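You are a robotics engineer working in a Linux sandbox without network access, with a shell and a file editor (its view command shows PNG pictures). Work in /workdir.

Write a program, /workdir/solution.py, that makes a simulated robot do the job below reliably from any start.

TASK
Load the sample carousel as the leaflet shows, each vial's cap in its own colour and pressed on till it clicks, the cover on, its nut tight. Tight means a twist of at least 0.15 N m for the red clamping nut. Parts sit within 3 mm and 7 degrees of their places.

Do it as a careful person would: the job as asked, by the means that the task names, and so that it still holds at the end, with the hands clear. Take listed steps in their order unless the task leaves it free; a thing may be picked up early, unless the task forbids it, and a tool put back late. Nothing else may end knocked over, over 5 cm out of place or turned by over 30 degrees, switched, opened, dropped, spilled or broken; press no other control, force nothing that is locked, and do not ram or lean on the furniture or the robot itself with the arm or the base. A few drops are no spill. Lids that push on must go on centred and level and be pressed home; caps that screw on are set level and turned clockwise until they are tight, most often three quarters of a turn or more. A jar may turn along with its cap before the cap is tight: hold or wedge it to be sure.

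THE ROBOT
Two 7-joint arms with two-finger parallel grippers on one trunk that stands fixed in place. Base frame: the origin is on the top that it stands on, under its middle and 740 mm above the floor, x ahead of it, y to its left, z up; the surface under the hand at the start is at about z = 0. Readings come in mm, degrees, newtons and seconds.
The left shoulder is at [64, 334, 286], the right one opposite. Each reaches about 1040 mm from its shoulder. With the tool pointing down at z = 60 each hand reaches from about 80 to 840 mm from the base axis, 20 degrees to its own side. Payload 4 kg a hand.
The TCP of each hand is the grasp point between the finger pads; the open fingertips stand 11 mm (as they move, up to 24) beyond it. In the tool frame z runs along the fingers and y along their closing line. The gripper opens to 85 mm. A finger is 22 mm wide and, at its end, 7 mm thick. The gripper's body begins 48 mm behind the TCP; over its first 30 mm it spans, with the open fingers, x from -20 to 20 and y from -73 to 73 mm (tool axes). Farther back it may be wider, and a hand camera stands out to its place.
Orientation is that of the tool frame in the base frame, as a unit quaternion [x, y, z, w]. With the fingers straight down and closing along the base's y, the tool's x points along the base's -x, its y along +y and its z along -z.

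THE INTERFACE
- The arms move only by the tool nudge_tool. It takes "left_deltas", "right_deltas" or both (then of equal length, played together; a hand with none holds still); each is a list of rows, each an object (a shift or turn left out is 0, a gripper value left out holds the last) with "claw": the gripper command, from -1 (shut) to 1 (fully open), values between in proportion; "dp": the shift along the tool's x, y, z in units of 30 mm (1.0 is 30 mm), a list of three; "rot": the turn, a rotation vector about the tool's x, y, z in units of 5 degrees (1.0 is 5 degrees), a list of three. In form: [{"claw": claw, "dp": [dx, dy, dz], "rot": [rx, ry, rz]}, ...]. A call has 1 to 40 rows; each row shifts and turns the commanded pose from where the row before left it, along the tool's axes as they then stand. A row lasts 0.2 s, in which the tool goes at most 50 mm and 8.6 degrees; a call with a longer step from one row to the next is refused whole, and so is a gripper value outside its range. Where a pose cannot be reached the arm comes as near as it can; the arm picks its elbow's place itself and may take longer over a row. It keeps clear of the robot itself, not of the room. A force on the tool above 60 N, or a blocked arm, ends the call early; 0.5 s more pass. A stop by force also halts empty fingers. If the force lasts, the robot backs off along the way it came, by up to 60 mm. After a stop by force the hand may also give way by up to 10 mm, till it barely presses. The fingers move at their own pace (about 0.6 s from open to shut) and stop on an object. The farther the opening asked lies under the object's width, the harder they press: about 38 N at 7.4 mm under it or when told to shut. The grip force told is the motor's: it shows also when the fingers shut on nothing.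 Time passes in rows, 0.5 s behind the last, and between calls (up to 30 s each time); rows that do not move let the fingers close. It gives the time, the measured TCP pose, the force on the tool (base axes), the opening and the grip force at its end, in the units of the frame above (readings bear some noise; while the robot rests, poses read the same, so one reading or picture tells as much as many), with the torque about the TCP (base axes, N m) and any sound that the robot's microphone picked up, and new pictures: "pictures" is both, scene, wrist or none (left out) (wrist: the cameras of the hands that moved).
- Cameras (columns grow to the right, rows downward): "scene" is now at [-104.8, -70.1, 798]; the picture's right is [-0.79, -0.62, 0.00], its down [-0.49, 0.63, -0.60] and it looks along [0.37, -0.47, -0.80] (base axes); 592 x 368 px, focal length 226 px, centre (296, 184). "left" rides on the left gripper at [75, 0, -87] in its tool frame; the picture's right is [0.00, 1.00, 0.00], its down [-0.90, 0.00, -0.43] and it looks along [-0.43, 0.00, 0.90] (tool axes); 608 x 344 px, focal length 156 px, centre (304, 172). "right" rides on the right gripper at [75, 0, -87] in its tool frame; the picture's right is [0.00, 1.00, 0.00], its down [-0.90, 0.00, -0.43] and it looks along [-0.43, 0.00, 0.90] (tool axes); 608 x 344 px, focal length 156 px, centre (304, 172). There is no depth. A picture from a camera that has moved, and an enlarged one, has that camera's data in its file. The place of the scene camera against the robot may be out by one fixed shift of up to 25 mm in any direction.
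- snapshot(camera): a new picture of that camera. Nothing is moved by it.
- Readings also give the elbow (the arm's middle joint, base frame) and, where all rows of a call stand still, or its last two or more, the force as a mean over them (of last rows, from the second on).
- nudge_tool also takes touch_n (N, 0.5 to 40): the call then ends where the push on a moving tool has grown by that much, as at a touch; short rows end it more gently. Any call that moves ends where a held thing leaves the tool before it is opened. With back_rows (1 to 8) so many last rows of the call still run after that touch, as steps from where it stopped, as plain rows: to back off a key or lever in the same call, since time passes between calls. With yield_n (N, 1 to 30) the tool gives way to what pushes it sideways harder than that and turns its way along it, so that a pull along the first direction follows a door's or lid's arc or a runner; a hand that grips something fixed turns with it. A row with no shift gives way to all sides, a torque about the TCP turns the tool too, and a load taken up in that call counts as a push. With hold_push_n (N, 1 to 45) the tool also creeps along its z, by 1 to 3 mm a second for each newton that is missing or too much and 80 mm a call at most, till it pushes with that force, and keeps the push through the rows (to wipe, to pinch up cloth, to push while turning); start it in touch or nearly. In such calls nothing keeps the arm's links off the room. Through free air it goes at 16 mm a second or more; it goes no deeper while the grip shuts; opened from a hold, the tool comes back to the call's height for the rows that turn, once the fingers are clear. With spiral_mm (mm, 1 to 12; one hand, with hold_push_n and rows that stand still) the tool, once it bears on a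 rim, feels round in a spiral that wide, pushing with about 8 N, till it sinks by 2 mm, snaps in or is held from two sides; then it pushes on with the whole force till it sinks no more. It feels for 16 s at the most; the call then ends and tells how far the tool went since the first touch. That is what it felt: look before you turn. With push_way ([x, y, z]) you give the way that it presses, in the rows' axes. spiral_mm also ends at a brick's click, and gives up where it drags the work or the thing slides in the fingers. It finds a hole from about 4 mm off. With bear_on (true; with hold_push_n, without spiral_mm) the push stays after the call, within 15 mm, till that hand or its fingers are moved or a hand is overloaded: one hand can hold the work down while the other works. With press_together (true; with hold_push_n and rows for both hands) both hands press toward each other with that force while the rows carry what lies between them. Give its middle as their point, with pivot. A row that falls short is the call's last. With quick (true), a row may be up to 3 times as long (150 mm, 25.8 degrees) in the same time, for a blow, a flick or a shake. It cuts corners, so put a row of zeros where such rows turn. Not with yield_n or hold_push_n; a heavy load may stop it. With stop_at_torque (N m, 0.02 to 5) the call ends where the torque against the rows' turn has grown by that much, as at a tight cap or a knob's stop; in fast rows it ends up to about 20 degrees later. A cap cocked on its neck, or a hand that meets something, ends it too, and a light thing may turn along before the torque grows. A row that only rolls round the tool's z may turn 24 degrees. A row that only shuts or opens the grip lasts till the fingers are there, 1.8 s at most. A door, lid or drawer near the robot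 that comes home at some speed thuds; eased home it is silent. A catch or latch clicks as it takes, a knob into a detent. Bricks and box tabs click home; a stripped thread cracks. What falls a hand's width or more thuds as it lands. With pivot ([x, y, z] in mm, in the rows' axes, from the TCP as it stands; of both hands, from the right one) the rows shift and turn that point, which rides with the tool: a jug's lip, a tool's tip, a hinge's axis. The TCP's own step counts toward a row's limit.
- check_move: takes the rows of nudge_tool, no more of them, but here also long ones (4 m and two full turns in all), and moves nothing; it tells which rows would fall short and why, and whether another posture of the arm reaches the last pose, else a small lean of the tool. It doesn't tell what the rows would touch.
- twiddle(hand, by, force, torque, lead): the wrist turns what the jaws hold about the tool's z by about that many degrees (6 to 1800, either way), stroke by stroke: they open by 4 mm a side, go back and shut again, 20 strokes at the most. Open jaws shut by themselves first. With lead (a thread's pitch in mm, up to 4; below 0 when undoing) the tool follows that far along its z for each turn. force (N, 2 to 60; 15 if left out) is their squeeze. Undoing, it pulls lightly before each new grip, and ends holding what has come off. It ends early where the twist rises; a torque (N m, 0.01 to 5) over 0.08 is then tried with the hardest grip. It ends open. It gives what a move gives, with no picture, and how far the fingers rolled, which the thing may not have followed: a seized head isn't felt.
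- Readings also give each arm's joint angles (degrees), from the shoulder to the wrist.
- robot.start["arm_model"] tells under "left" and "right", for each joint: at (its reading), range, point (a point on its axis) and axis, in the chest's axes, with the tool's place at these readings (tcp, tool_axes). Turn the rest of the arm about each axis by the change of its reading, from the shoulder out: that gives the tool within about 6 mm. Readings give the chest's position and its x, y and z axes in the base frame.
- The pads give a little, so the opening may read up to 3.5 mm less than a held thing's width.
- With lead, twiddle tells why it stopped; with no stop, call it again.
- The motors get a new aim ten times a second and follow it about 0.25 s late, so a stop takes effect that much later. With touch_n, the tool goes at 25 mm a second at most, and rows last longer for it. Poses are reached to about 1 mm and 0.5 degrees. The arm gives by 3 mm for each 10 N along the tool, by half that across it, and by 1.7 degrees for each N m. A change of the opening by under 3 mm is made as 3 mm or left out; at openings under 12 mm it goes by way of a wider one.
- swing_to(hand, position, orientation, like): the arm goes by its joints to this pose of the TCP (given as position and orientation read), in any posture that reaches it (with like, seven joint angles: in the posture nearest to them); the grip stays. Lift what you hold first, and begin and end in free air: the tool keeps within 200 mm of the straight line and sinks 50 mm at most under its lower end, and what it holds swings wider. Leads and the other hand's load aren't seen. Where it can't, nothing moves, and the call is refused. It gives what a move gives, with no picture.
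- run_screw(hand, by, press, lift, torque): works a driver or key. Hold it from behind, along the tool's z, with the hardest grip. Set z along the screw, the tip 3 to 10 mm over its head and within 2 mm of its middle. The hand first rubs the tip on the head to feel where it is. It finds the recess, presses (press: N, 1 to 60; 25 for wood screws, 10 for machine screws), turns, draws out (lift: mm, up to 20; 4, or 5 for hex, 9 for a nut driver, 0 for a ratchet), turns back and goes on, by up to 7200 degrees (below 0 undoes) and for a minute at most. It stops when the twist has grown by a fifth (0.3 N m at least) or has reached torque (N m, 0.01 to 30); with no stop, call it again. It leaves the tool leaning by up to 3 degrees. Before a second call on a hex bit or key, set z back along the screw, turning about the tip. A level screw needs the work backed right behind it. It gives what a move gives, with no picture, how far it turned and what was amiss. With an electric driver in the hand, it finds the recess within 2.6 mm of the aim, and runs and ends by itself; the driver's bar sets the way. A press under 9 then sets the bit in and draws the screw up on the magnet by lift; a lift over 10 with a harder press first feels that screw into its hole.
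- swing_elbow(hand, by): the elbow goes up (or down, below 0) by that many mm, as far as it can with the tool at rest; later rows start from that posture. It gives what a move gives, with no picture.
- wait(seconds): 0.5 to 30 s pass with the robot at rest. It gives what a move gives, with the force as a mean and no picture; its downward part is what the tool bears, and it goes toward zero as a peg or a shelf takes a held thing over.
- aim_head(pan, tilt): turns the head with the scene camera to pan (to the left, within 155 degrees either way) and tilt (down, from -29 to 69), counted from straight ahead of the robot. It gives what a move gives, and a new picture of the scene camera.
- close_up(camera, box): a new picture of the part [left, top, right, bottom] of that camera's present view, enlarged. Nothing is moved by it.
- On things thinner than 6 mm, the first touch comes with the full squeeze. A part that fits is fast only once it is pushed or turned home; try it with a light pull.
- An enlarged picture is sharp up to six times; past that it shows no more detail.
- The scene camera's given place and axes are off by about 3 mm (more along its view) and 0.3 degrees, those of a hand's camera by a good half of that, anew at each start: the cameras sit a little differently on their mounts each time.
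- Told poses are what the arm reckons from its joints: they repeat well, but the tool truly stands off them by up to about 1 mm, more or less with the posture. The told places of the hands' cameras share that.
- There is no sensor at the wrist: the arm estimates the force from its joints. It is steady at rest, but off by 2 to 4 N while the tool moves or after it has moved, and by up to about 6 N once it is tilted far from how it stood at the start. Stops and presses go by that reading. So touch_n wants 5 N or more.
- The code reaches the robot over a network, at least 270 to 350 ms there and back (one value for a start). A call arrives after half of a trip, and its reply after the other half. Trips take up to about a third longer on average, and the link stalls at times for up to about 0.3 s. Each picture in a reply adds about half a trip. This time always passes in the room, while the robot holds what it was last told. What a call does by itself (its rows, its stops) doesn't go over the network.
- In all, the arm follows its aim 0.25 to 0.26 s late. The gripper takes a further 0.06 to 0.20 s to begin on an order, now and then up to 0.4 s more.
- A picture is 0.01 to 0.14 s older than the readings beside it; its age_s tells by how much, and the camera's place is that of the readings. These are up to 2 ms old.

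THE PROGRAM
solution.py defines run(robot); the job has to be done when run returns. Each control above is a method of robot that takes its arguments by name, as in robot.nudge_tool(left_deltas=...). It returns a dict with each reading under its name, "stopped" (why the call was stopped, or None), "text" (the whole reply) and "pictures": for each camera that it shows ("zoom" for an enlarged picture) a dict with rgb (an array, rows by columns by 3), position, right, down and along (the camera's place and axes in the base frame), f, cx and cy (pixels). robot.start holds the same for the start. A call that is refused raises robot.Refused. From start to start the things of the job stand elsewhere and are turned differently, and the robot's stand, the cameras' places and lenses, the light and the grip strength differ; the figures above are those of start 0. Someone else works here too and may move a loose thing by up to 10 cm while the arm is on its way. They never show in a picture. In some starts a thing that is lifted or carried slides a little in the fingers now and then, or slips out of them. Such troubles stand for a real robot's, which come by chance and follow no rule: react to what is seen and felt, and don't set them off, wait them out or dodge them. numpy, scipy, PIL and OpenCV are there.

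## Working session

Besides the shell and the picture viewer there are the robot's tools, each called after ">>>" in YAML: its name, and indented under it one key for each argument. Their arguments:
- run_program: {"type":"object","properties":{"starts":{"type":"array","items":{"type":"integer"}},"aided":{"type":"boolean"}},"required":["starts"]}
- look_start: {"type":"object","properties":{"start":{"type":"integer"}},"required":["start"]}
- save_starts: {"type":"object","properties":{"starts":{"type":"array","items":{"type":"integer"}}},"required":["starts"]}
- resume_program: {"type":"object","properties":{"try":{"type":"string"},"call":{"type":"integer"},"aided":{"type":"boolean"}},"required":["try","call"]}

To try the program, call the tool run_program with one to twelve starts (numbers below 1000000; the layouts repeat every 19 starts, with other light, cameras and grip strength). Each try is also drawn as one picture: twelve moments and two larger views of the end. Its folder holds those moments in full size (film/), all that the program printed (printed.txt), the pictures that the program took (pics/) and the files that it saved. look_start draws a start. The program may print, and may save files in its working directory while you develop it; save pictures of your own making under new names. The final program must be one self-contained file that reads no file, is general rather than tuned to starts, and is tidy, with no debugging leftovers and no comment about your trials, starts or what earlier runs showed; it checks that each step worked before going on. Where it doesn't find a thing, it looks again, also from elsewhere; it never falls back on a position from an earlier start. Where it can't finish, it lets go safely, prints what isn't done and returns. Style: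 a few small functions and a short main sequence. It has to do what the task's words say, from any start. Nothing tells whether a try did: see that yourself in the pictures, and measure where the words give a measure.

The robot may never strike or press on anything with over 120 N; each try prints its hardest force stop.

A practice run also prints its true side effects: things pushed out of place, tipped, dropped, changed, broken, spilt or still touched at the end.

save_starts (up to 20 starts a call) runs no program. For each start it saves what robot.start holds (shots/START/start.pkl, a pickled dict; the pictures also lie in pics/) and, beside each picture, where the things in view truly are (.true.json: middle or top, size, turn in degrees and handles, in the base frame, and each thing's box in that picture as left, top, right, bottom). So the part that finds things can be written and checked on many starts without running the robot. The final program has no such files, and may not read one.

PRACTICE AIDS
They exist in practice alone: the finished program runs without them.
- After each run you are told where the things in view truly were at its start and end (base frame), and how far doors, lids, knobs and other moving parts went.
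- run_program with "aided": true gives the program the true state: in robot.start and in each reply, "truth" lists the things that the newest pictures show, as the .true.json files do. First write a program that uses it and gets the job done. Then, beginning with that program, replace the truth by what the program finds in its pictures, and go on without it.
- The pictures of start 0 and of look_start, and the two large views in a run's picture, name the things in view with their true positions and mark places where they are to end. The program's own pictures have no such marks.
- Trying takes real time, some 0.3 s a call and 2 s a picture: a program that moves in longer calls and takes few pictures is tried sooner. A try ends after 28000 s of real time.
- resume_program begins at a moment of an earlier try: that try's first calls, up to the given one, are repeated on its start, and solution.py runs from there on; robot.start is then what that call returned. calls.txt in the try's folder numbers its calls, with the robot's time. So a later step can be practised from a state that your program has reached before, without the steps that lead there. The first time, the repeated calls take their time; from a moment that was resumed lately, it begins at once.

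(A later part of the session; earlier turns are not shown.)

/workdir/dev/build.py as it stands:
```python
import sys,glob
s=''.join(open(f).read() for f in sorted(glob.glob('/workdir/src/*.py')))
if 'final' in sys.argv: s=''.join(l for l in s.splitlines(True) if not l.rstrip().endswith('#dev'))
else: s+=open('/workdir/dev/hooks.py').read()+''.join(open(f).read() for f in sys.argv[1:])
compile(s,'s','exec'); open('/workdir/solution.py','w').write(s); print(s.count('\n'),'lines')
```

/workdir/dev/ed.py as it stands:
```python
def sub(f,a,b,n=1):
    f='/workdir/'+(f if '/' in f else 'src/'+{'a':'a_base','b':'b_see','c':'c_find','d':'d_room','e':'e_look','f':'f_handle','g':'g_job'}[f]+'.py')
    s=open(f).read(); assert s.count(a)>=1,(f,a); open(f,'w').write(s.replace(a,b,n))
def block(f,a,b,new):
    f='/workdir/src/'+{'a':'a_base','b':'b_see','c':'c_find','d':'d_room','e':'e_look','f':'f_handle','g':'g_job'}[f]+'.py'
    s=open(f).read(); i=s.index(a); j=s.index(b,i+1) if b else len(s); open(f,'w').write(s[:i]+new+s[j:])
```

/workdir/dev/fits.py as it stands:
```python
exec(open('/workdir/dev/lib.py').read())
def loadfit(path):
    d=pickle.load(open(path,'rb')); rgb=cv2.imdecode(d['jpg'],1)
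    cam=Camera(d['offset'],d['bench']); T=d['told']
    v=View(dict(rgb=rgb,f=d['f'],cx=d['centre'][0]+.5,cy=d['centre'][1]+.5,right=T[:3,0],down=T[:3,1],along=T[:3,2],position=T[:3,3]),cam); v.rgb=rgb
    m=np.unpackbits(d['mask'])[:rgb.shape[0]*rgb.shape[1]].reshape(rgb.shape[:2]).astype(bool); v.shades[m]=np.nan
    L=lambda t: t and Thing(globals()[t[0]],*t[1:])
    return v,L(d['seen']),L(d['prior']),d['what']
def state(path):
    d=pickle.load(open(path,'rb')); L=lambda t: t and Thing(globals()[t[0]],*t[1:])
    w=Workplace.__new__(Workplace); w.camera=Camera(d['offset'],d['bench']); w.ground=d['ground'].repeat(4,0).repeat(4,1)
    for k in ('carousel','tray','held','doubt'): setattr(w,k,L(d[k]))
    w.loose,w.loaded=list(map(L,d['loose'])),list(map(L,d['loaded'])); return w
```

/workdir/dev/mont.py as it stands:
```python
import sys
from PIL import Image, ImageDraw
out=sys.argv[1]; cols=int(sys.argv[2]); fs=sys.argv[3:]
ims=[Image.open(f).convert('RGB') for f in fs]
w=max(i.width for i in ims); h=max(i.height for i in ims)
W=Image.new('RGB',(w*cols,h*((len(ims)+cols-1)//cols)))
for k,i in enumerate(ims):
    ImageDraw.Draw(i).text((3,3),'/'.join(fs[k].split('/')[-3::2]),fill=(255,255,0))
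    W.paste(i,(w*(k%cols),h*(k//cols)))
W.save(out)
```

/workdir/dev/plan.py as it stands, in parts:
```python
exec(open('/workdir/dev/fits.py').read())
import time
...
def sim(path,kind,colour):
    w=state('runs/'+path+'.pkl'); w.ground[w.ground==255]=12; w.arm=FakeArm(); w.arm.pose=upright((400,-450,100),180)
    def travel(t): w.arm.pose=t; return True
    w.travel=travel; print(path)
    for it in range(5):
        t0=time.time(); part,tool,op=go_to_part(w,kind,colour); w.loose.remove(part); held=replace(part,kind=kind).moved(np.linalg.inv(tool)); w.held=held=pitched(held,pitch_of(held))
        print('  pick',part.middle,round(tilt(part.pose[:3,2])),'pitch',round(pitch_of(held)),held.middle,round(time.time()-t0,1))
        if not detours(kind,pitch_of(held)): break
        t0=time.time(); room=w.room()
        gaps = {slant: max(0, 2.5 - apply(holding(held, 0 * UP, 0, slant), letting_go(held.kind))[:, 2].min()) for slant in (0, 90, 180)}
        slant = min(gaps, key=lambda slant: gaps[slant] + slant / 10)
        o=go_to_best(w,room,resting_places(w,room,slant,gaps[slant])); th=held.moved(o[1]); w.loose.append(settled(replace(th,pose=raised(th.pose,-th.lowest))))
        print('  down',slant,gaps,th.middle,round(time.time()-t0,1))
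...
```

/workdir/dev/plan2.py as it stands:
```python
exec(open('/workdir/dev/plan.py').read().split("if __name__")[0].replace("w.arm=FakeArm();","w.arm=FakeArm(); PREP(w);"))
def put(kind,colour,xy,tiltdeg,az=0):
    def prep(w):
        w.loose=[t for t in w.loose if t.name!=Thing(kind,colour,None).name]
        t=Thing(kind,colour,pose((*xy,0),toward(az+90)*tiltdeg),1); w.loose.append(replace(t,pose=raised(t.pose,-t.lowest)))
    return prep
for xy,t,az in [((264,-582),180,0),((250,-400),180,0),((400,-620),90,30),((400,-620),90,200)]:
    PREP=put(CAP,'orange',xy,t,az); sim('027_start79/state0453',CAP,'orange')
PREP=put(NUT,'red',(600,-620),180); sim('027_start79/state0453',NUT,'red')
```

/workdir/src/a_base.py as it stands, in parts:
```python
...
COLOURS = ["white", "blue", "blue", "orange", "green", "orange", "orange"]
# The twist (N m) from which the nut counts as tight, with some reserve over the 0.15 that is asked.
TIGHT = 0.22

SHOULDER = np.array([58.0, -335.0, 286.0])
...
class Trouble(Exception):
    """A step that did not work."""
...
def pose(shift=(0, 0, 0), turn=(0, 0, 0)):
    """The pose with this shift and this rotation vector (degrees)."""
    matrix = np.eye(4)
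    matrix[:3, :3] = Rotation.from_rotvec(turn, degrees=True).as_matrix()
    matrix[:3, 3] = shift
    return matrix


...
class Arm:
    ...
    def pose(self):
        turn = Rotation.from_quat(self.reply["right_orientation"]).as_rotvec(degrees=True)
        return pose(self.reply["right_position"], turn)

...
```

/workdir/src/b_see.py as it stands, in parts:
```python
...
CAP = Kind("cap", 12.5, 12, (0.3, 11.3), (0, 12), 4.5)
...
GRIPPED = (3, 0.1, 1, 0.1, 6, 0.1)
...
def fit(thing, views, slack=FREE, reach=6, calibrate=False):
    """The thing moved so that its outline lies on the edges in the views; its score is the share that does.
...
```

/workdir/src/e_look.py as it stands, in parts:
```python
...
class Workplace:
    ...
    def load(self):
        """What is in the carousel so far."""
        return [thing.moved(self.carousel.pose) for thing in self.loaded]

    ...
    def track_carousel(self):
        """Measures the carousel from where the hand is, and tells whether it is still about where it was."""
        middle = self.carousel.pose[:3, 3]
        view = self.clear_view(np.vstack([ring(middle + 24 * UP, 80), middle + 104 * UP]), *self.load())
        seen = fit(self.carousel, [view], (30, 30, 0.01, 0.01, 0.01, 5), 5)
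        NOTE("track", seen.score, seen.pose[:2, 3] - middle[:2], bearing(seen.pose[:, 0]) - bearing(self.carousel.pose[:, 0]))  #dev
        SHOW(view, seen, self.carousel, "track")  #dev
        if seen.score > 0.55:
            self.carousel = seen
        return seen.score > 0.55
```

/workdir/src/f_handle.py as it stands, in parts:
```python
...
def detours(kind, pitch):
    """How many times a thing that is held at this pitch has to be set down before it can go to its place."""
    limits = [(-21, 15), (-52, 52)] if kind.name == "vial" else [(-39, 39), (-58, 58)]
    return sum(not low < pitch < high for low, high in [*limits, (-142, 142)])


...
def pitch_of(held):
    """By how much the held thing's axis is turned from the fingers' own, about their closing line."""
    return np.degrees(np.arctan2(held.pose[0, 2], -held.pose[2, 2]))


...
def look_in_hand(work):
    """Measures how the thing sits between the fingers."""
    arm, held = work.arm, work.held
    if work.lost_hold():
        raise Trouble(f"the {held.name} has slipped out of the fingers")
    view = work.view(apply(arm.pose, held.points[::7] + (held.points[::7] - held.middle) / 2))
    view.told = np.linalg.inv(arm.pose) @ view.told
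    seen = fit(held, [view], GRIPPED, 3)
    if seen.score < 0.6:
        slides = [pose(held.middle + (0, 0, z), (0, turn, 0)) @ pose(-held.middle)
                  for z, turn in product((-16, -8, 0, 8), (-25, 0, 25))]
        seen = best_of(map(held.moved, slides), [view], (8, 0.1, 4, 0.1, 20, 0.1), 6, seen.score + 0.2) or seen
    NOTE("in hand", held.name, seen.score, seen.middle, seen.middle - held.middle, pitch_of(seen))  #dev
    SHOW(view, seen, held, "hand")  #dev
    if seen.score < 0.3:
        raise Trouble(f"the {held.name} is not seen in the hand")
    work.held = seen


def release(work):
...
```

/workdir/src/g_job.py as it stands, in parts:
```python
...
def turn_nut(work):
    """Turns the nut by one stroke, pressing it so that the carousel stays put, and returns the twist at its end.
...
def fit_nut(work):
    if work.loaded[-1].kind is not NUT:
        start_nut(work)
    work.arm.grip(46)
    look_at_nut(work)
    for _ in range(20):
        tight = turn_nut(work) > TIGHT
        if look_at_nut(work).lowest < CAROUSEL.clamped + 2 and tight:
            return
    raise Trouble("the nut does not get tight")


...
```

```bash
cd /workdir && python - <<'E'
exec(open('dev/ed.py').read())
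sub('f','''    limits = [(-21, 15), (-52, 52)] if kind.name == "vial" else [(-39, 39), (-58, 58)]
    return sum(not low < pitch < high for low, high in [*limits, (-142, 142)])''','''    limits = [(-39, 39), (-45, 56)] if kind.solid else [(-21, 15), (-52, 52)]
    return sum(not low < pitch < high for low, high in [*limits, (-135, 142)])''')
sub('dev/plan2.py','((250,-400),180,0)','((200,-420),180,0),((420,-280),180,0)')
E
OMP_NUM_THREADS=1 python dev/plan2.py | sed 's/np.float64//g' | cut -c1-150
```

```text
027_start79/state0453
     12.70780618829144 4 [ 330.86  -49.59 -257.89   21.     36.37    0.    150.  ] 0 [57. 88. -8. 76.]
  pick [ 264. -582.    6.] 180 pitch 138 [ 7.5  0.  23. ] 1.3
     1.1108827884484667 5 [ 328.81  -53.18 -258.93   30.85  -36.77   -0.    220.  ] 0 [ 53. 113.  45.  57.]
  down 90 {0: (300.65078629094893), 90: (4.7518751808700515), 180: 0} [ 272.   -584.     17.25] 0.7
     7.528432528314868 5 [ 328.72  -47.12 -256.11  -23.14   27.58    0.    220.  ] 0 [ 45. 119. -44.  46.]
  pick [ 272.  -584.    12.5] 90 pitch 54 [ 0.   0.  21.5] 0.2
     6.623055967275697 5 [ 362.27  -51.67 -260.2    34.71  -41.37   -0.    220.  ] 0 [ 58. 105.  46.  65.]
  down 0 {0: (7.162542695001893), 90: 0, 180: (279.96313064642436)} [ 296.   -608.     13.16] 0.4
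     0.8146362536509183 5 [ 362.18  -48.92 -258.5     0.     -0.     -0.    135.  ] 0 [ 35. 122.   0.  22.]
  pick [ 296. -608.    6.] 0 pitch 0 [ 0.   0.  21.5] 0.7
027_start79/state0453
     14.197309211268397 3 [ 177.32  -30.84 -255.66   21.     36.37    0.    150.  ] 0 [ 48. 119.  -0.  55.]
  pick [ 200. -420.    6.] 180 pitch 138 [ 7.5  0.  26. ] 1.9
     1.3127484795498265 4 [ 343.73  -50.35 -258.93   30.85  -36.77   -0.    220.  ] 0 [ 53. 112.  47.  57.]
  down 90 {0: (302.88022076738116), 90: (2.744483361793602), 180: 0} [ 296.   -584.     15.24] 1.2
     7.943704504798853 4 [ 345.28  -44.57 -257.41  -30.85   36.77    0.     40.  ] 0 [ 54. 109. -43.  60.]
  pick [ 296.  -584.    12.5] 90 pitch -42 [-5.   0.  18.5] 0.4
     1.0624665629423284 5 [ 567.67  -45.09 -257.41   41.57  -24.     -0.    240.  ] 0 [73. 50. 38. 89.]
  down 90 {0: (11.664958654606071), 90: 0, 180: (288.94250199681477)} [ 464.  -728.    12.5] 0.7
     7.37239731525637 5 [ 568.03  -45.22 -257.32   31.18  -18.     -0.     60.  ] 0 [66. 59. 31. 78.]
  pick [ 464.  -728.    12.5] 90 pitch 54 [ 0.  0. 20.] 0.2
     6.474242762387994 5 [ 603.14  -45.61 -260.2    46.77  -27.     -0.    240.  ] 0 [ 86.  25.  43. 103.]
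  down 0 {0: (8.04422057344065), 90: (0.10621424990450734), 180: (279.08145276798547)} [ 488.   -752.     14.04] 0.4
     0.8146362536509183 5 [ 598.99  -44.12 -258.5     0.     -0.     -0.    135.  ] 0 [56. 71.  0. 54.]
  pick [ 488. -752.    6.] 0 pitch 0 [ 0.   0.  21.5] 0.9
027_start79/state0453
     12.97447285495811 3 [ 364.54    6.76 -259.04   48.      0.      0.    270.  ] 0 [ 53. 114.  54.  55.]
  pick [ 420. -280.    6.] 180 pitch -132 [-7.5  0.  23. ] 2.4
     1.4574043513368673 5 [ 269.82   41.04 -257.93  -36.37  -21.      0.    300.  ] 0 [ 48. 121. -39.  50.]
  down 90 {0: (308.8754486561099), 90: (3.4936334558549937), 180: (0.10470279870917665)} [ 272.   -176.     15.99] 0.7
     7.62239731525637 5 [ 265.83   34.96 -254.38   31.18   18.      0.    120.  ] 0 [ 43. 133.  54.  39.]
  pick [ 272.  -176.    12.5] 90 pitch 54 [ 5.  0. 20.] 0.2
     0.9285979113482281 5 [ 325.09   70.08 -254.38  -12.31  -33.83    0.    340.  ] 0 [ 44. 121. -47.  45.]
  down 90 {0: (12.08930554531525), 90: 0, 180: (275.0363677961109)} [176.  -32.   12.5] 0.5
     7.372397315256371 5 [ 325.12   70.79 -257.32  -12.31  -33.83    0.    340.  ] 0 [ 45. 121. -46.  45.]
  pick [176.  -32.   12.5] 90 pitch 54 [-0.  0. 20.] 0.2
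     6.244812799455616 5 [ 325.21   71.57 -260.2   -18.47  -50.74    0.    160.  ] 0 [ 57. 111. -46.  62.]
  down 0 {0: (8.04422057344054), 90: (0.10621424990446826), 180: (279.0814527679857)} [176.   -32.    14.04] 0.3
     0.8146362536509183 5 [ 325.17   68.72 -258.5     0.     -0.     -0.    255.  ] 0 [ 33. 129.   0.  18.]
  pick [176. -32.   6.] 0 pitch 0 [ 0.   0.  21.5] 0.6
027_start79/state0453
     10.732397315256371 5 [ 447.29  -39.08 -255.     -0.     -0.      0.    210.  ] 0 [ 41. 106.   0.  33.]
  pick [ 405.2 -617.    12.5] 90 pitch 90 [ 0.   0.  18.5] 0.7
     0.826726124672982 5 [ 565.05  -44.07 -255.      0.     -0.     -0.     60.  ] 0 [51. 80.  0. 49.]
  down 90 {0: (56.50000000000006), 90: 0, 180: (106.49999999999996)} [ 464.  -728.    12.5] 0.8
     7.37239731525637 5 [ 568.03  -45.22 -257.32   31.18  -18.     -0.     60.  ] 0 [66. 59. 31. 78.]
  pick [ 464.  -728.    12.5] 90 pitch 54 [ 0.  0. 20.] 0.3
     6.5978232719036365 5 [ 603.14  -45.61 -260.2    46.77  -27.     -0.    240.  ] 0 [ 86.  25.  43. 103.]
  down 0 {0: (8.04422057344065), 90: (0.10621424990450734), 180: (279.08145276798547)} [ 488.   -752.     14.04] 0.6
     0.8146362536509183 5 [ 598.99  -44.12 -258.5     0.     -0.     -0.    135.  ] 0 [56. 71.  0. 54.]
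  pick [ 488. -752.    6.] 0 pitch 0 [ 0.   0.  21.5] 1.0
027_start79/state0453
     7.372397315256371 5 [ 436.52  -41.82 -257.32   12.31  -33.83   -0.     20.  ] 0 [ 45. 119.  72.  38.]
  pick [ 394.36 -622.05   12.5 ] 90 pitch 54 [ 0.  0. 20.] 0.5
     6.426225618001918 5 [ 501.33  -45.74 -260.2    46.77  -27.     -0.    240.  ] 0 [70. 65. 39. 87.]
  down 0 {0: (8.044220573440583), 90: (0.10621424990441497), 180: (279.0814527679855)} [ 416.   -680.     14.04] 0.6
     0.8146362536509183 5 [ 497.18  -43.94 -258.5     0.     -0.     -0.    135.  ] 0 [45. 95.  0. 39.]
  pick [ 416. -680.    6.] 0 pitch 0 [ 0.   0.  21.5] 0.6
027_start79/state0453
     15.601172166523323 5 [ 612.36  -27.74 -254.29   -0.     -0.      0.    105.  ] 0 [57. 67.  0. 56.]
  pick [ 600. -620.    8.] 180 pitch -180 [-0.    0.   23.71] 5.5
     0.9634217480851917 5 [ 548.63  -42.27 -254.29    0.     -0.     -0.    240.  ] 0 [50. 84.  0. 47.]
  down 180 {0: (348.2064), 90: (96.89999999999998), 180: 0} [ 464. -704.    8.] 0.8
     12.065008314405372 5 [ 551.32  -43.49 -260.43   41.57  -24.     -0.    240.  ] 0 [71. 57. 38. 85.]
  pick [ 464. -704.    8.] 180 pitch -132 [-5.    0.   20.71] 1.6
     2.398326633344812 5 [ 269.19   40.33 -258.36  -36.37  -21.      0.    300.  ] 0 [ 48. 122. -39.  50.]
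  down 90 {0: (303.4828686336718), 90: 0, 180: (0.9662607719409202)} [ 272.  -176.    15.6] 1.6
     7.287058823529412 5 [ 265.54   34.19 -254.86   31.18   18.      0.    120.  ] 0 [ 43. 133.  53.  39.]
  pick [ 272.  -176.    15.6] 90 pitch 54 [-0.    0.   19.21] 0.2
     6.869104102405597 5 [ 505.92   42.29 -260.67  -46.77  -27.      0.    120.  ] 0 [ 69.  67. -41.  85.]
  down 0 {0: (6.044220573440516), 90: 0, 180: (276.6149863917663)} [440.    -8.    14.04] 0.5
     0.0 5 [ 502.84   40.56 -260.29    0.     -0.     -0.    225.  ] 0 [46. 94.  0. 40.]
  pick [440.  -8.   8.] 0 pitch 0 [-0.    0.   17.71] 0.4
```

```bash
cd /workdir && python - <<'E'
exec(open('dev/ed.py').read())
sub('f','(-45, 56)','(-45, 51)')
sub('f','gaps[slant] + slant / 10','gaps[slant] + slant / 7')
sub('dev/plan.py','slant / 10','slant / 7')
sub('e','''        seen = fit(self.carousel, [view], (30, 30, 0.01, 0.01, 0.01, 5), 5)
''','''        fits = [fit(self.carousel, [view], (30, 30, 0.01, 0.01, 0.01, 5), reach) for reach in (5, 2)]
        seen = max(fits, key=lambda thing: thing.score)
''')
sub('a','''# The twist (N m) from which the nut counts as tight, with some reserve over the 0.15 that is asked.
TIGHT = 0.22
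''','''# The nut counts as tight at this twist (N m) in one stroke, or at that in two running; 0.15 is asked.
TIGHT_ONCE, TIGHT_TWICE = 0.25, 0.18
''')
sub('g','''    for _ in range(20):
        tight = turn_nut(work) > TIGHT
''','''    twists = [0]
    while len(twists) < 22:
        twists.append(turn_nut(work))
        tight = twists[-1] > TIGHT_ONCE or min(twists[-2:]) > TIGHT_TWICE
''')
E
cat > dev/handfit.py <<'E'
exec(open('/workdir/dev/fits.py').read())
rows=[]
for f in sorted(glob.glob('/workdir/runs/027_*/fit*.pkl')):
    d=pickle.load(open(f,'rb'))
    if d['what']!='hand' or d['seen'][0] not in('CAP','NUT'): continue
    v,seen,prior,_=loadfit(f)
    b=fit(replace(seen,colour=None),[v],GRIPPED,2)
    rows.append((f[14:],seen.colour,seen.score,b.score,*(b.middle-seen.middle)[[0,2]],pitch_of(b)-pitch_of(seen),b.pose[0,3]-seen.pose[0,3]))
A=np.array([r[2:] for r in rows]); C=np.array([r[1] for r in rows])
for c in set(C): print(c,(C==c).sum(),np.median(A[C==c],0),np.percentile(abs(A[C==c]),90,0))
for r in rows:
    if abs(r[-1])>.5 or r[2]<.6: print(r[0],r[1],np.array(r[2:]))
E
OMP_NUM_THREADS=1 python dev/handfit.py | head -70
```

```text
blue 84 [ 0.87  0.96 -0.01  0.01 -0.03 -0.01] [0.94 0.99 0.13 0.21 0.23 0.15]
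white 42 [ 0.88  0.93  0.01 -0.03 -0.01  0.01] [0.93 0.97 0.1  0.19 0.09 0.11]
green 38 [ 0.88  0.97 -0.03  0.05  0.   -0.03] [0.94 1.   0.09 0.15 0.13 0.1 ]
orange 166 [ 0.86  0.96 -0.09  0.13  0.04 -0.09] [0.93 0.99 0.63 2.18 5.56 0.31]
red 23 [ 0.8   0.93 -0.21  0.18 -0.08 -0.3 ] [0.87 0.94 1.01 0.71 2.57 1.28]
027_start77/fit0513.pkl red [ 0.8   0.93 -0.73  0.71  2.23 -1.  ]
027_start78/fit0474.pkl red [ 0.72  0.87 -0.54  0.26  2.47 -0.83]
027_start79/fit0550.pkl orange [ 0.78  0.88 -0.17  0.74 -5.3  -0.72]
027_start79/fit0596.pkl orange [ 0.8   0.87 -0.36  1.02 -4.85 -0.87]
027_start79/fit0626.pkl orange [ 0.85  0.9  -0.15  0.71 -5.13 -0.68]
027_start79/fit0641.pkl orange [ 0.78  0.83 -0.67  1.46 -3.97 -1.08]
027_start79/fit0656.pkl orange [ 0.66  0.85 -0.38  1.04 -4.8  -0.88]
027_start79/fit0687.pkl orange [ 0.83  0.88 -0.29  0.9  -4.97 -0.81]
027_start79/fit0702.pkl orange [ 0.81  0.87 -0.48  1.24 -4.64 -0.96]
027_start79/fit0717.pkl orange [ 0.58  0.83 -1.62  1.94  0.73 -1.54]
027_start80/fit0253.pkl blue [ 0.59  0.94  0.08 -0.16 -0.3   0.11]
027_start80/fit0258.pkl blue [ 0.51  0.93 -0.08  0.1  -0.04 -0.08]
027_start80/fit0458.pkl red [ 0.67  0.93 -1.21  0.66  3.91 -1.7 ]
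027_start81/fit0498.pkl red [ 0.9   1.   -0.41  0.4   1.49 -0.6 ]
027_start84/fit0482.pkl red [ 0.8   0.84 -0.8   0.6  -0.66 -0.71]
027_start85/fit0586.pkl red [ 0.77  0.91 -1.16  0.82  4.15 -1.67]
027_start85/fit0592.pkl red [ 0.75  0.76 -1.06  0.65  2.28 -1.35]
027_start87/fit0421.pkl orange [ 0.6   0.95 -0.29  0.42  0.24 -0.31]
027_start87/fit0490.pkl red [ 0.75  0.83 -0.39  0.65  1.81 -0.53]
027_start87/fit0505.pkl red [ 0.78  0.94  0.35 -0.71 -1.08  0.5 ]
027_start89/fit0355.pkl orange [ 0.53  0.93  0.06 -0.23 -0.26  0.09]
027_start89/fit0360.pkl orange [ 0.46  0.89 -0.25  0.41  0.34 -0.28]
027_start89/fit0363.pkl orange [ 0.46  0.92 -0.36  0.77 -1.9  -0.16]
027_start89/fit0368.pkl orange [ 0.42  0.85 -0.57  1.24 -2.73 -0.29]
027_start89/fit0371.pkl orange [ 0.42  0.89 -0.48  1.23 -3.43 -0.14]
027_start89/fit0376.pkl orange [ 0.43  0.9  -0.8   2.1  -5.2  -0.28]
027_start89/fit0379.pkl orange [ 0.41  0.88 -0.85  2.33 -6.69 -0.18]
027_start89/fit0384.pkl orange [ 0.42  0.88 -0.8   2.28 -5.82 -0.22]
027_start89/fit0387.pkl orange [ 0.43  0.89 -0.91  2.55 -6.73 -0.24]
027_start89/fit0392.pkl orange [ 0.44  0.85 -0.89  2.42 -4.91 -0.4 ]
027_start89/fit0395.pkl orange [ 0.41  0.79 -0.84  2.63 -7.88 -0.05]
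027_start89/fit0400.pkl orange [ 0.43  0.84 -0.69  2.42 -6.65 -0.05]
027_start89/fit0403.pkl orange [ 0.39  0.89 -0.68  2.39 -6.7  -0.03]
027_start89/fit0408.pkl orange [ 0.42  0.88 -0.64  2.59 -8.24  0.14]
027_start89/fit0411.pkl orange [ 0.42  0.92 -0.58  2.17 -5.9  -0.03]
027_start89/fit0416.pkl orange [ 0.38  0.84 -0.62  2.48 -7.99  0.14]
027_start89/fit0419.pkl orange [ 0.4   0.89 -0.59  2.38 -6.88  0.06]
027_start89/fit0424.pkl orange [ 0.42  0.59 -0.05 -0.83  6.39 -0.69]
027_start89/fit0427.pkl orange [ 0.41  0.88 -0.62  2.81 -9.07  0.24]
027_start89/fit0432.pkl orange [ 0.42  0.51 -0.62  1.78 -3.13 -0.32]
027_start89/fit0435.pkl orange [ 0.41  0.89 -0.74  2.87 -7.91  0.01]
027_start89/fit0440.pkl orange [ 0.42  0.86 -0.67  2.88 -8.92  0.16]
027_start89/fit0443.pkl orange [ 0.39  0.86 -0.83  3.01 -7.4  -0.14]
027_start89/fit0448.pkl orange [ 0.39  0.85 -0.75  2.88 -7.83 -0.03]
027_start89/fit0451.pkl orange [ 0.39  0.9  -0.64  2.19 -5.06 -0.18]
027_start89/fit0456.pkl orange [ 0.42  0.59 -0.22  0.04  3.19 -0.53]
027_start89/fit0459.pkl orange [ 0.4   0.89 -0.65  2.52 -6.32 -0.08]
027_start89/fit0464.pkl orange [ 0.39  0.62 -0.32 -0.03  4.41 -0.74]
027_start89/fit0668.pkl red [ 0.82  0.84 -0.59  0.87  2.59 -0.8 ]
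```

```bash
cd /workdir && python - <<'E'
exec(open('dev/ed.py').read())
sub('f','''        raise Trouble(f"the {held.name} is not seen in the hand")
''','''        raise Trouble(f"the {held.name} is not seen in the hand")
    if held.kind is CAP:  # Glare may wash out the colour of its top, so go by the bare edges at last.
        seen = replace(fit(replace(seen, colour=None), [view], GRIPPED, 2), colour=held.colour)
''')
E
echo "_S['resume']='/workdir/runs/027_start79/state0453.pkl'" > dev/r.py; python dev/build.py dev/r.py
```

```text
1442 lines
```

>>> resume_program:
  try: "027_start79"
  call: 453

```text
start 79: the program ran to its end; ended at 1246 s after 235 calls; force stops 0; side effects: none; picture: runs/028_start79/film.png
truly, at the start (base frame, mm): sample carousel middle [483.0, -564.0, 50.0], turned -145.0 degrees; white vial middle [342.0, -384.0, 30.0], turned -45.0 degrees; blue vial middle [224.0, -352.0, 24.0], turned -158.0 degrees; blue vial middle [373.0, -415.0, 30.0], turned -45.0 degrees; orange vial middle [261.0, -249.0, 24.0], turned 76.0 degrees; green vial middle [436.0, -414.0, 30.0], turned -45.0 degrees; orange vial middle [374.0, -351.0, 30.0], turned -45.0 degrees; orange vial middle [356.0, -502.0, 30.0], turned -178.0 degrees; carousel cover middle [622.0, -712.0, 23.0], turned 125.0 degrees; white snap cap middle [339.0, -449.0, 12.0], turned 135.0 degrees; blue snap cap middle [203.0, -401.0, 6.0], turned 99.0 degrees; blue snap cap middle [308.0, -418.0, 12.0], turned 135.0 degrees; orange snap cap middle [295.0, -517.0, 6.0], turned -82.0 degrees; green snap cap middle [276.0, -449.0, 12.0], turned 135.0 degrees; orange snap cap middle [276.0, -387.0, 12.0], turned 135.0 degrees; orange snap cap middle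 [261.0, -319.0, 6.0], turned 63.0 degrees
truly, at the end (base frame, mm): sample carousel middle [482.0, -564.0, 50.0], turned -145.0 degrees; white vial middle [456.0, -526.0, 31.0], turned -101.0 degrees; blue vial middle [435.0, -561.0, 31.0], turned 70.0 degrees; blue vial middle [443.0, -599.0, 31.0], turned 32.0 degrees; orange vial middle [477.0, -620.0, 31.0], turned 173.0 degrees; green vial middle [516.0, -612.0, 31.0], turned -42.0 degrees; orange vial middle [528.0, -539.0, 31.0], turned -160.0 degrees; orange vial middle [537.0, -578.0, 31.0], turned 56.0 degrees; carousel cover middle [622.0, -712.0, 23.0], turned 125.0 degrees; white snap cap middle [456.0, -526.0, 51.0], turned 57.0 degrees; blue snap cap middle [443.0, -599.0, 51.0], turned 179.0 degrees; blue snap cap middle [435.0, -561.0, 51.0], turned -101.0 degrees; orange snap cap middle [440.0, -7.0, 6.0], turned 132.0 degrees; green snap cap middle [516.0, -612.0, 51.0], turned -84.0 degrees; orange snap cap middle [537.0, -578.0, 51.0], turned -51.0 degrees; orange snap cap middle [477.0, -620.0, 51.0], turned 28.0 degrees
Trouble: the orange cap has slipped out of the fingers.
Trouble: the orange cap is not where it was.
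Trouble: the orange cap has not come down on the bench.
Trouble: the orange cap is not where it was.
Trouble: the orange cap has not come down on the bench.
Not done: orange cap onto vial 7; cover onto the post; nut on and tight
```

```bash
cd /workdir && cut -c1-200 runs/028_start79/log.txt; python dev/mont.py pics/m.png 4 $(ls runs/028_start79/fit*.jpg | head -20)
```

```text
763s c453 ===== cap_vial 6
763s c453 choose 0.38 3 (512.4 -23.5 -212.7 1.7 -1.0 -0.0 60.0) 0
767s c456 track 0.95 (-0.1 0.3) 0.05
770s c457 TROUBLE the orange cap has slipped out of the fingers
770s c457 ===== cap_vial 6
812s c480 search cap (485.8 -568.6) 0.67 (342.5 -413.8) 0.85
826s c486 examine (528.1 -538.4 0.0) []
845s c492 examine (342.7 -345.9 -0.0) []
862s c498 examine (410.4 -414.0 -0.0) []
876s c504 examine (342.3 -481.6 0.0) []
896s c510 examine (274.6 -413.6 -0.0) []
911s c516 examine (264.0 -582.0 0.0) [[orange cap (264.0 -582.6 6.0) 180.00 0.92]]
911s c516 choose 12.97 5 (320.8 -52.4 -259.0 26.0 -40.3 -0.0 212.8) 0
920s c520 hover orange cap (264.0 -582.6 6.0) 180.00 1.00 (0.4 0.6 0.0)
920s c521    arm (-132.7 86.9 -73.5 117.3 47.5 48.4 72.3) elbow 314.80  None None
924s c522    arm (-132.7 86.8 -73.5 117.3 47.5 48.4 72.3) elbow 314.80  None None
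925s c522 gripped 24.40 37.40 (0.1 0.3 -0.1)
927s c524 in hand orange cap 0.88 (-7.0 0.0 22.9) (0.5 0.0 0.1) -137.26
927s c524 choose 1.93 5 (269.9 41.2 -252.0 -41.6 -24.0 0.0 300.0) 0
927s c525 choose 1.96 5 (286.9 58.6 -252.0 -30.8 -36.8 0.0 320.0) 1
927s c526 choose 1.99 5 (290.6 80.2 -252.0 -16.4 -45.1 0.0 340.0) 2
927s c527 choose 2.14 5 (261.6 29.7 -252.0 -41.6 -24.0 0.0 300.0) 3
927s c528 choose 2.47 5 (318.6 66.8 -252.0 -30.8 -36.8 0.0 320.0) 4
927s c529 choose 2.42 5 (262.3 48.6 -252.0 -30.8 -36.8 0.0 320.0) 5
927s c530 choose 2.62 5 (280.0 85.0 -252.0 0.0 -48.0 -0.0 360.0) 6
927s c531 choose 3.12 5 (288.2 51.6 -252.0 -41.6 -24.0 0.0 300.0) 7
927s c532 choose 3.27 5 (279.8 74.0 -252.0 -30.8 -36.8 0.0 320.0) 8
927s c533 choose 2.79 4 (276.1 60.8 -252.0 30.8 36.8 0.0 140.0) 9
945s c537 set down 90 11.38 True (0.1 0.3 -9.8)
949s c539 choose 7.60 5 (285.3 67.8 -258.6 -27.1 -32.0 0.0 319.7) 0
949s c540 choose 7.94 5 (284.4 67.2 -257.4 -31.0 -36.6 0.0 139.7) 1
956s c545 hover orange cap (176.2 -79.6 12.5) 90.00 0.03 (-6.9 3.1 -0.0)
956s c545 TROUBLE the orange cap is not where it was
956s c545 ===== cap_vial 6
1005s c568 search cap (485.7 -568.5) 0.69 (342.6 -413.8) 0.86
1025s c574    arm (52.5 21.6 -52.6 119.4 23.0 49.5 101.2) elbow 678.80 reach None None
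1031s c575 examine (176.2 -79.6 0.0) [[orange cap (160.4 -59.1 6.0) 180.00 0.96]]
1031s c575 choose 12.71 5 (304.0 69.4 -257.9 -37.6 18.8 0.0 243.5) 0
1031s c576 choose 12.71 5 (304.0 69.9 -257.9 -41.1 8.4 0.0 258.5) 1
1031s c577 choose 12.71 5 (303.5 69.0 -257.9 -31.4 27.9 0.0 228.5) 2
1031s c578 choose 12.71 5 (303.3 70.4 -257.9 -41.9 -2.5 0.0 273.5) 3
1031s c579 choose 12.71 5 (302.3 68.5 -257.9 -23.2 35.0 0.0 213.5) 4
1031s c580 choose 12.71 5 (302.0 70.8 -257.9 -39.8 -13.3 0.0 288.5) 5
1031s c581 choose 12.71 5 (300.2 71.2 -257.9 -35.0 -23.2 0.0 303.5) 6
1031s c582 choose 12.71 5 (298.0 71.4 -257.9 -27.9 -31.4 0.0 318.5) 7
1031s c583 choose 12.71 5 (295.5 71.5 -257.9 -18.8 -37.6 0.0 333.5) 8
1031s c584 choose 12.71 5 (292.9 71.5 -257.9 -8.4 -41.1 0.0 348.5) 9
1031s c585 choose 12.97 5 (292.7 72.0 -259.0 -9.6 -47.0 0.0 168.5) 10
1031s c586 choose 12.97 5 (295.8 72.0 -259.0 -21.5 -42.9 0.0 153.5) 11
1031s c587 choose 12.97 5 (298.9 71.8 -259.0 -31.8 -35.9 0.0 138.5) 12
1031s c588 choose 12.71 5 (290.9 67.8 -257.9 27.9 31.4 0.0 138.5) 13
1031s c589 choose 12.97 5 (290.1 67.4 -259.0 31.8 35.9 0.0 318.5) 14
1046s c593 hover orange cap (160.4 -59.1 6.0) 180.00 1.00 (-0.6 0.4 0.0)
1052s c595 gripped 24.40 36.10 (-0.1 0.4 -0.6)
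1053s c597 in hand orange cap 0.83 (-7.0 0.0 22.7) (0.4 0.0 0.4) -137.34
1053s c597 choose 0.86 5 (295.7 75.6 -252.6 -16.3 -44.8 0.0 340.0) 0
1053s c598 choose 1.22 5 (286.9 58.6 -252.6 -30.7 -36.6 0.0 320.0) 1
1065s c602 set down 90 10.79 True (0.2 0.3 -9.0)
1067s c604 choose 8.94 3 (284.2 52.1 -253.5 30.9 36.7 0.0 319.9) 0
1075s c609 hover orange cap (224.1 -103.7 12.5) 90.00 0.74 (0.8 0.7 -0.0)
1080s c611 gripped 24.80 37.00 (-0.2 0.4 -0.3)
1082s c613 in hand orange cap 0.66 (-7.8 -0.0 22.9) (-0.2 -0.0 1.8) -46.68
1082s c613 choose 0.93 5 (352.2 54.1 -250.6 -27.4 -32.6 0.0 140.0) 0
1095s c617 set down 90 0 True (-0.4 0.3 37.0)
1095s c617 TROUBLE the orange cap has not come down on the bench
1095s c617 ===== cap_vial 6
1095s c617 choose 0.97 5 (371.9 56.3 -250.6 -27.4 -32.6 0.0 140.0) 0
1099s c620 choose 0.94 5 (325.0 70.5 -250.6 -14.6 -40.0 0.0 160.0) 1
1099s c621 choose 0.94 5 (317.0 70.9 -250.6 14.6 40.0 0.0 340.0) 2
1106s c623 choose 0.99 5 (318.7 55.1 -250.6 -27.4 -32.6 0.0 140.0) 3
1117s c626 set down 90 0 True (0.2 -0.3 -2.4)
1121s c628 choose 7.60 5 (318.9 55.6 -258.6 -26.8 -32.3 0.0 320.3) 0
1130s c633 hover orange cap (248.3 -80.3 12.5) 90.00 0.99 (-6.8 -4.6 0.0)
1130s c633 TROUBLE the orange cap is not where it was
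1130s c633 ===== cap_vial 6
1177s c656 search cap (485.7 -568.6) 0.69 (342.6 -413.9) 0.88
1200s c663 examine (248.3 -80.3 0.0) [[orange cap (241.2 -85.1 12.5) 90.00 0.96]]
1200s c663 choose 7.60 5 (311.0 56.2 -258.6 -26.8 -32.3 0.0 320.3) 0
1209s c667 hover orange cap (241.2 -85.1 12.5) 90.00 1.00 (0.3 -0.1 0.0)
1214s c669 gripped 25.20 36.60 (0.1 -0.1 -0.6)
1216s c671 in hand orange cap 0.94 (0.2 0.0 19.4) (0.4 0.0 -0.0) 48.86
1216s c671 choose 6.49 5 (325.2 71.3 -259.1 -16.7 -45.9 0.0 160.0) 0
1216s c672 choose 6.67 5 (352.6 54.9 -259.1 -31.4 -37.4 0.0 140.0) 1
1227s c676 set down 0 8.26 True (0.1 0.2 39.3)
1227s c676 TROUBLE the orange cap has not come down on the bench
1227s c676 choose 6.51 5 (392.8 58.9 -259.1 -31.4 -37.4 0.0 140.0) 0
1231s c679 choose 6.55 5 (325.2 71.3 -259.1 -16.7 -45.9 0.0 160.0) 1
1231s c680 choose 6.43 5 (339.3 58.2 -259.1 -31.4 -37.4 0.0 140.0) 2
1233s c682 choose 6.84 5 (505.8 42.2 -259.1 -42.3 -24.4 0.0 120.0) 3
1241s c685 set down 0 8.26 True (-0.3 0.2 0.2)
1246s c688 END
```

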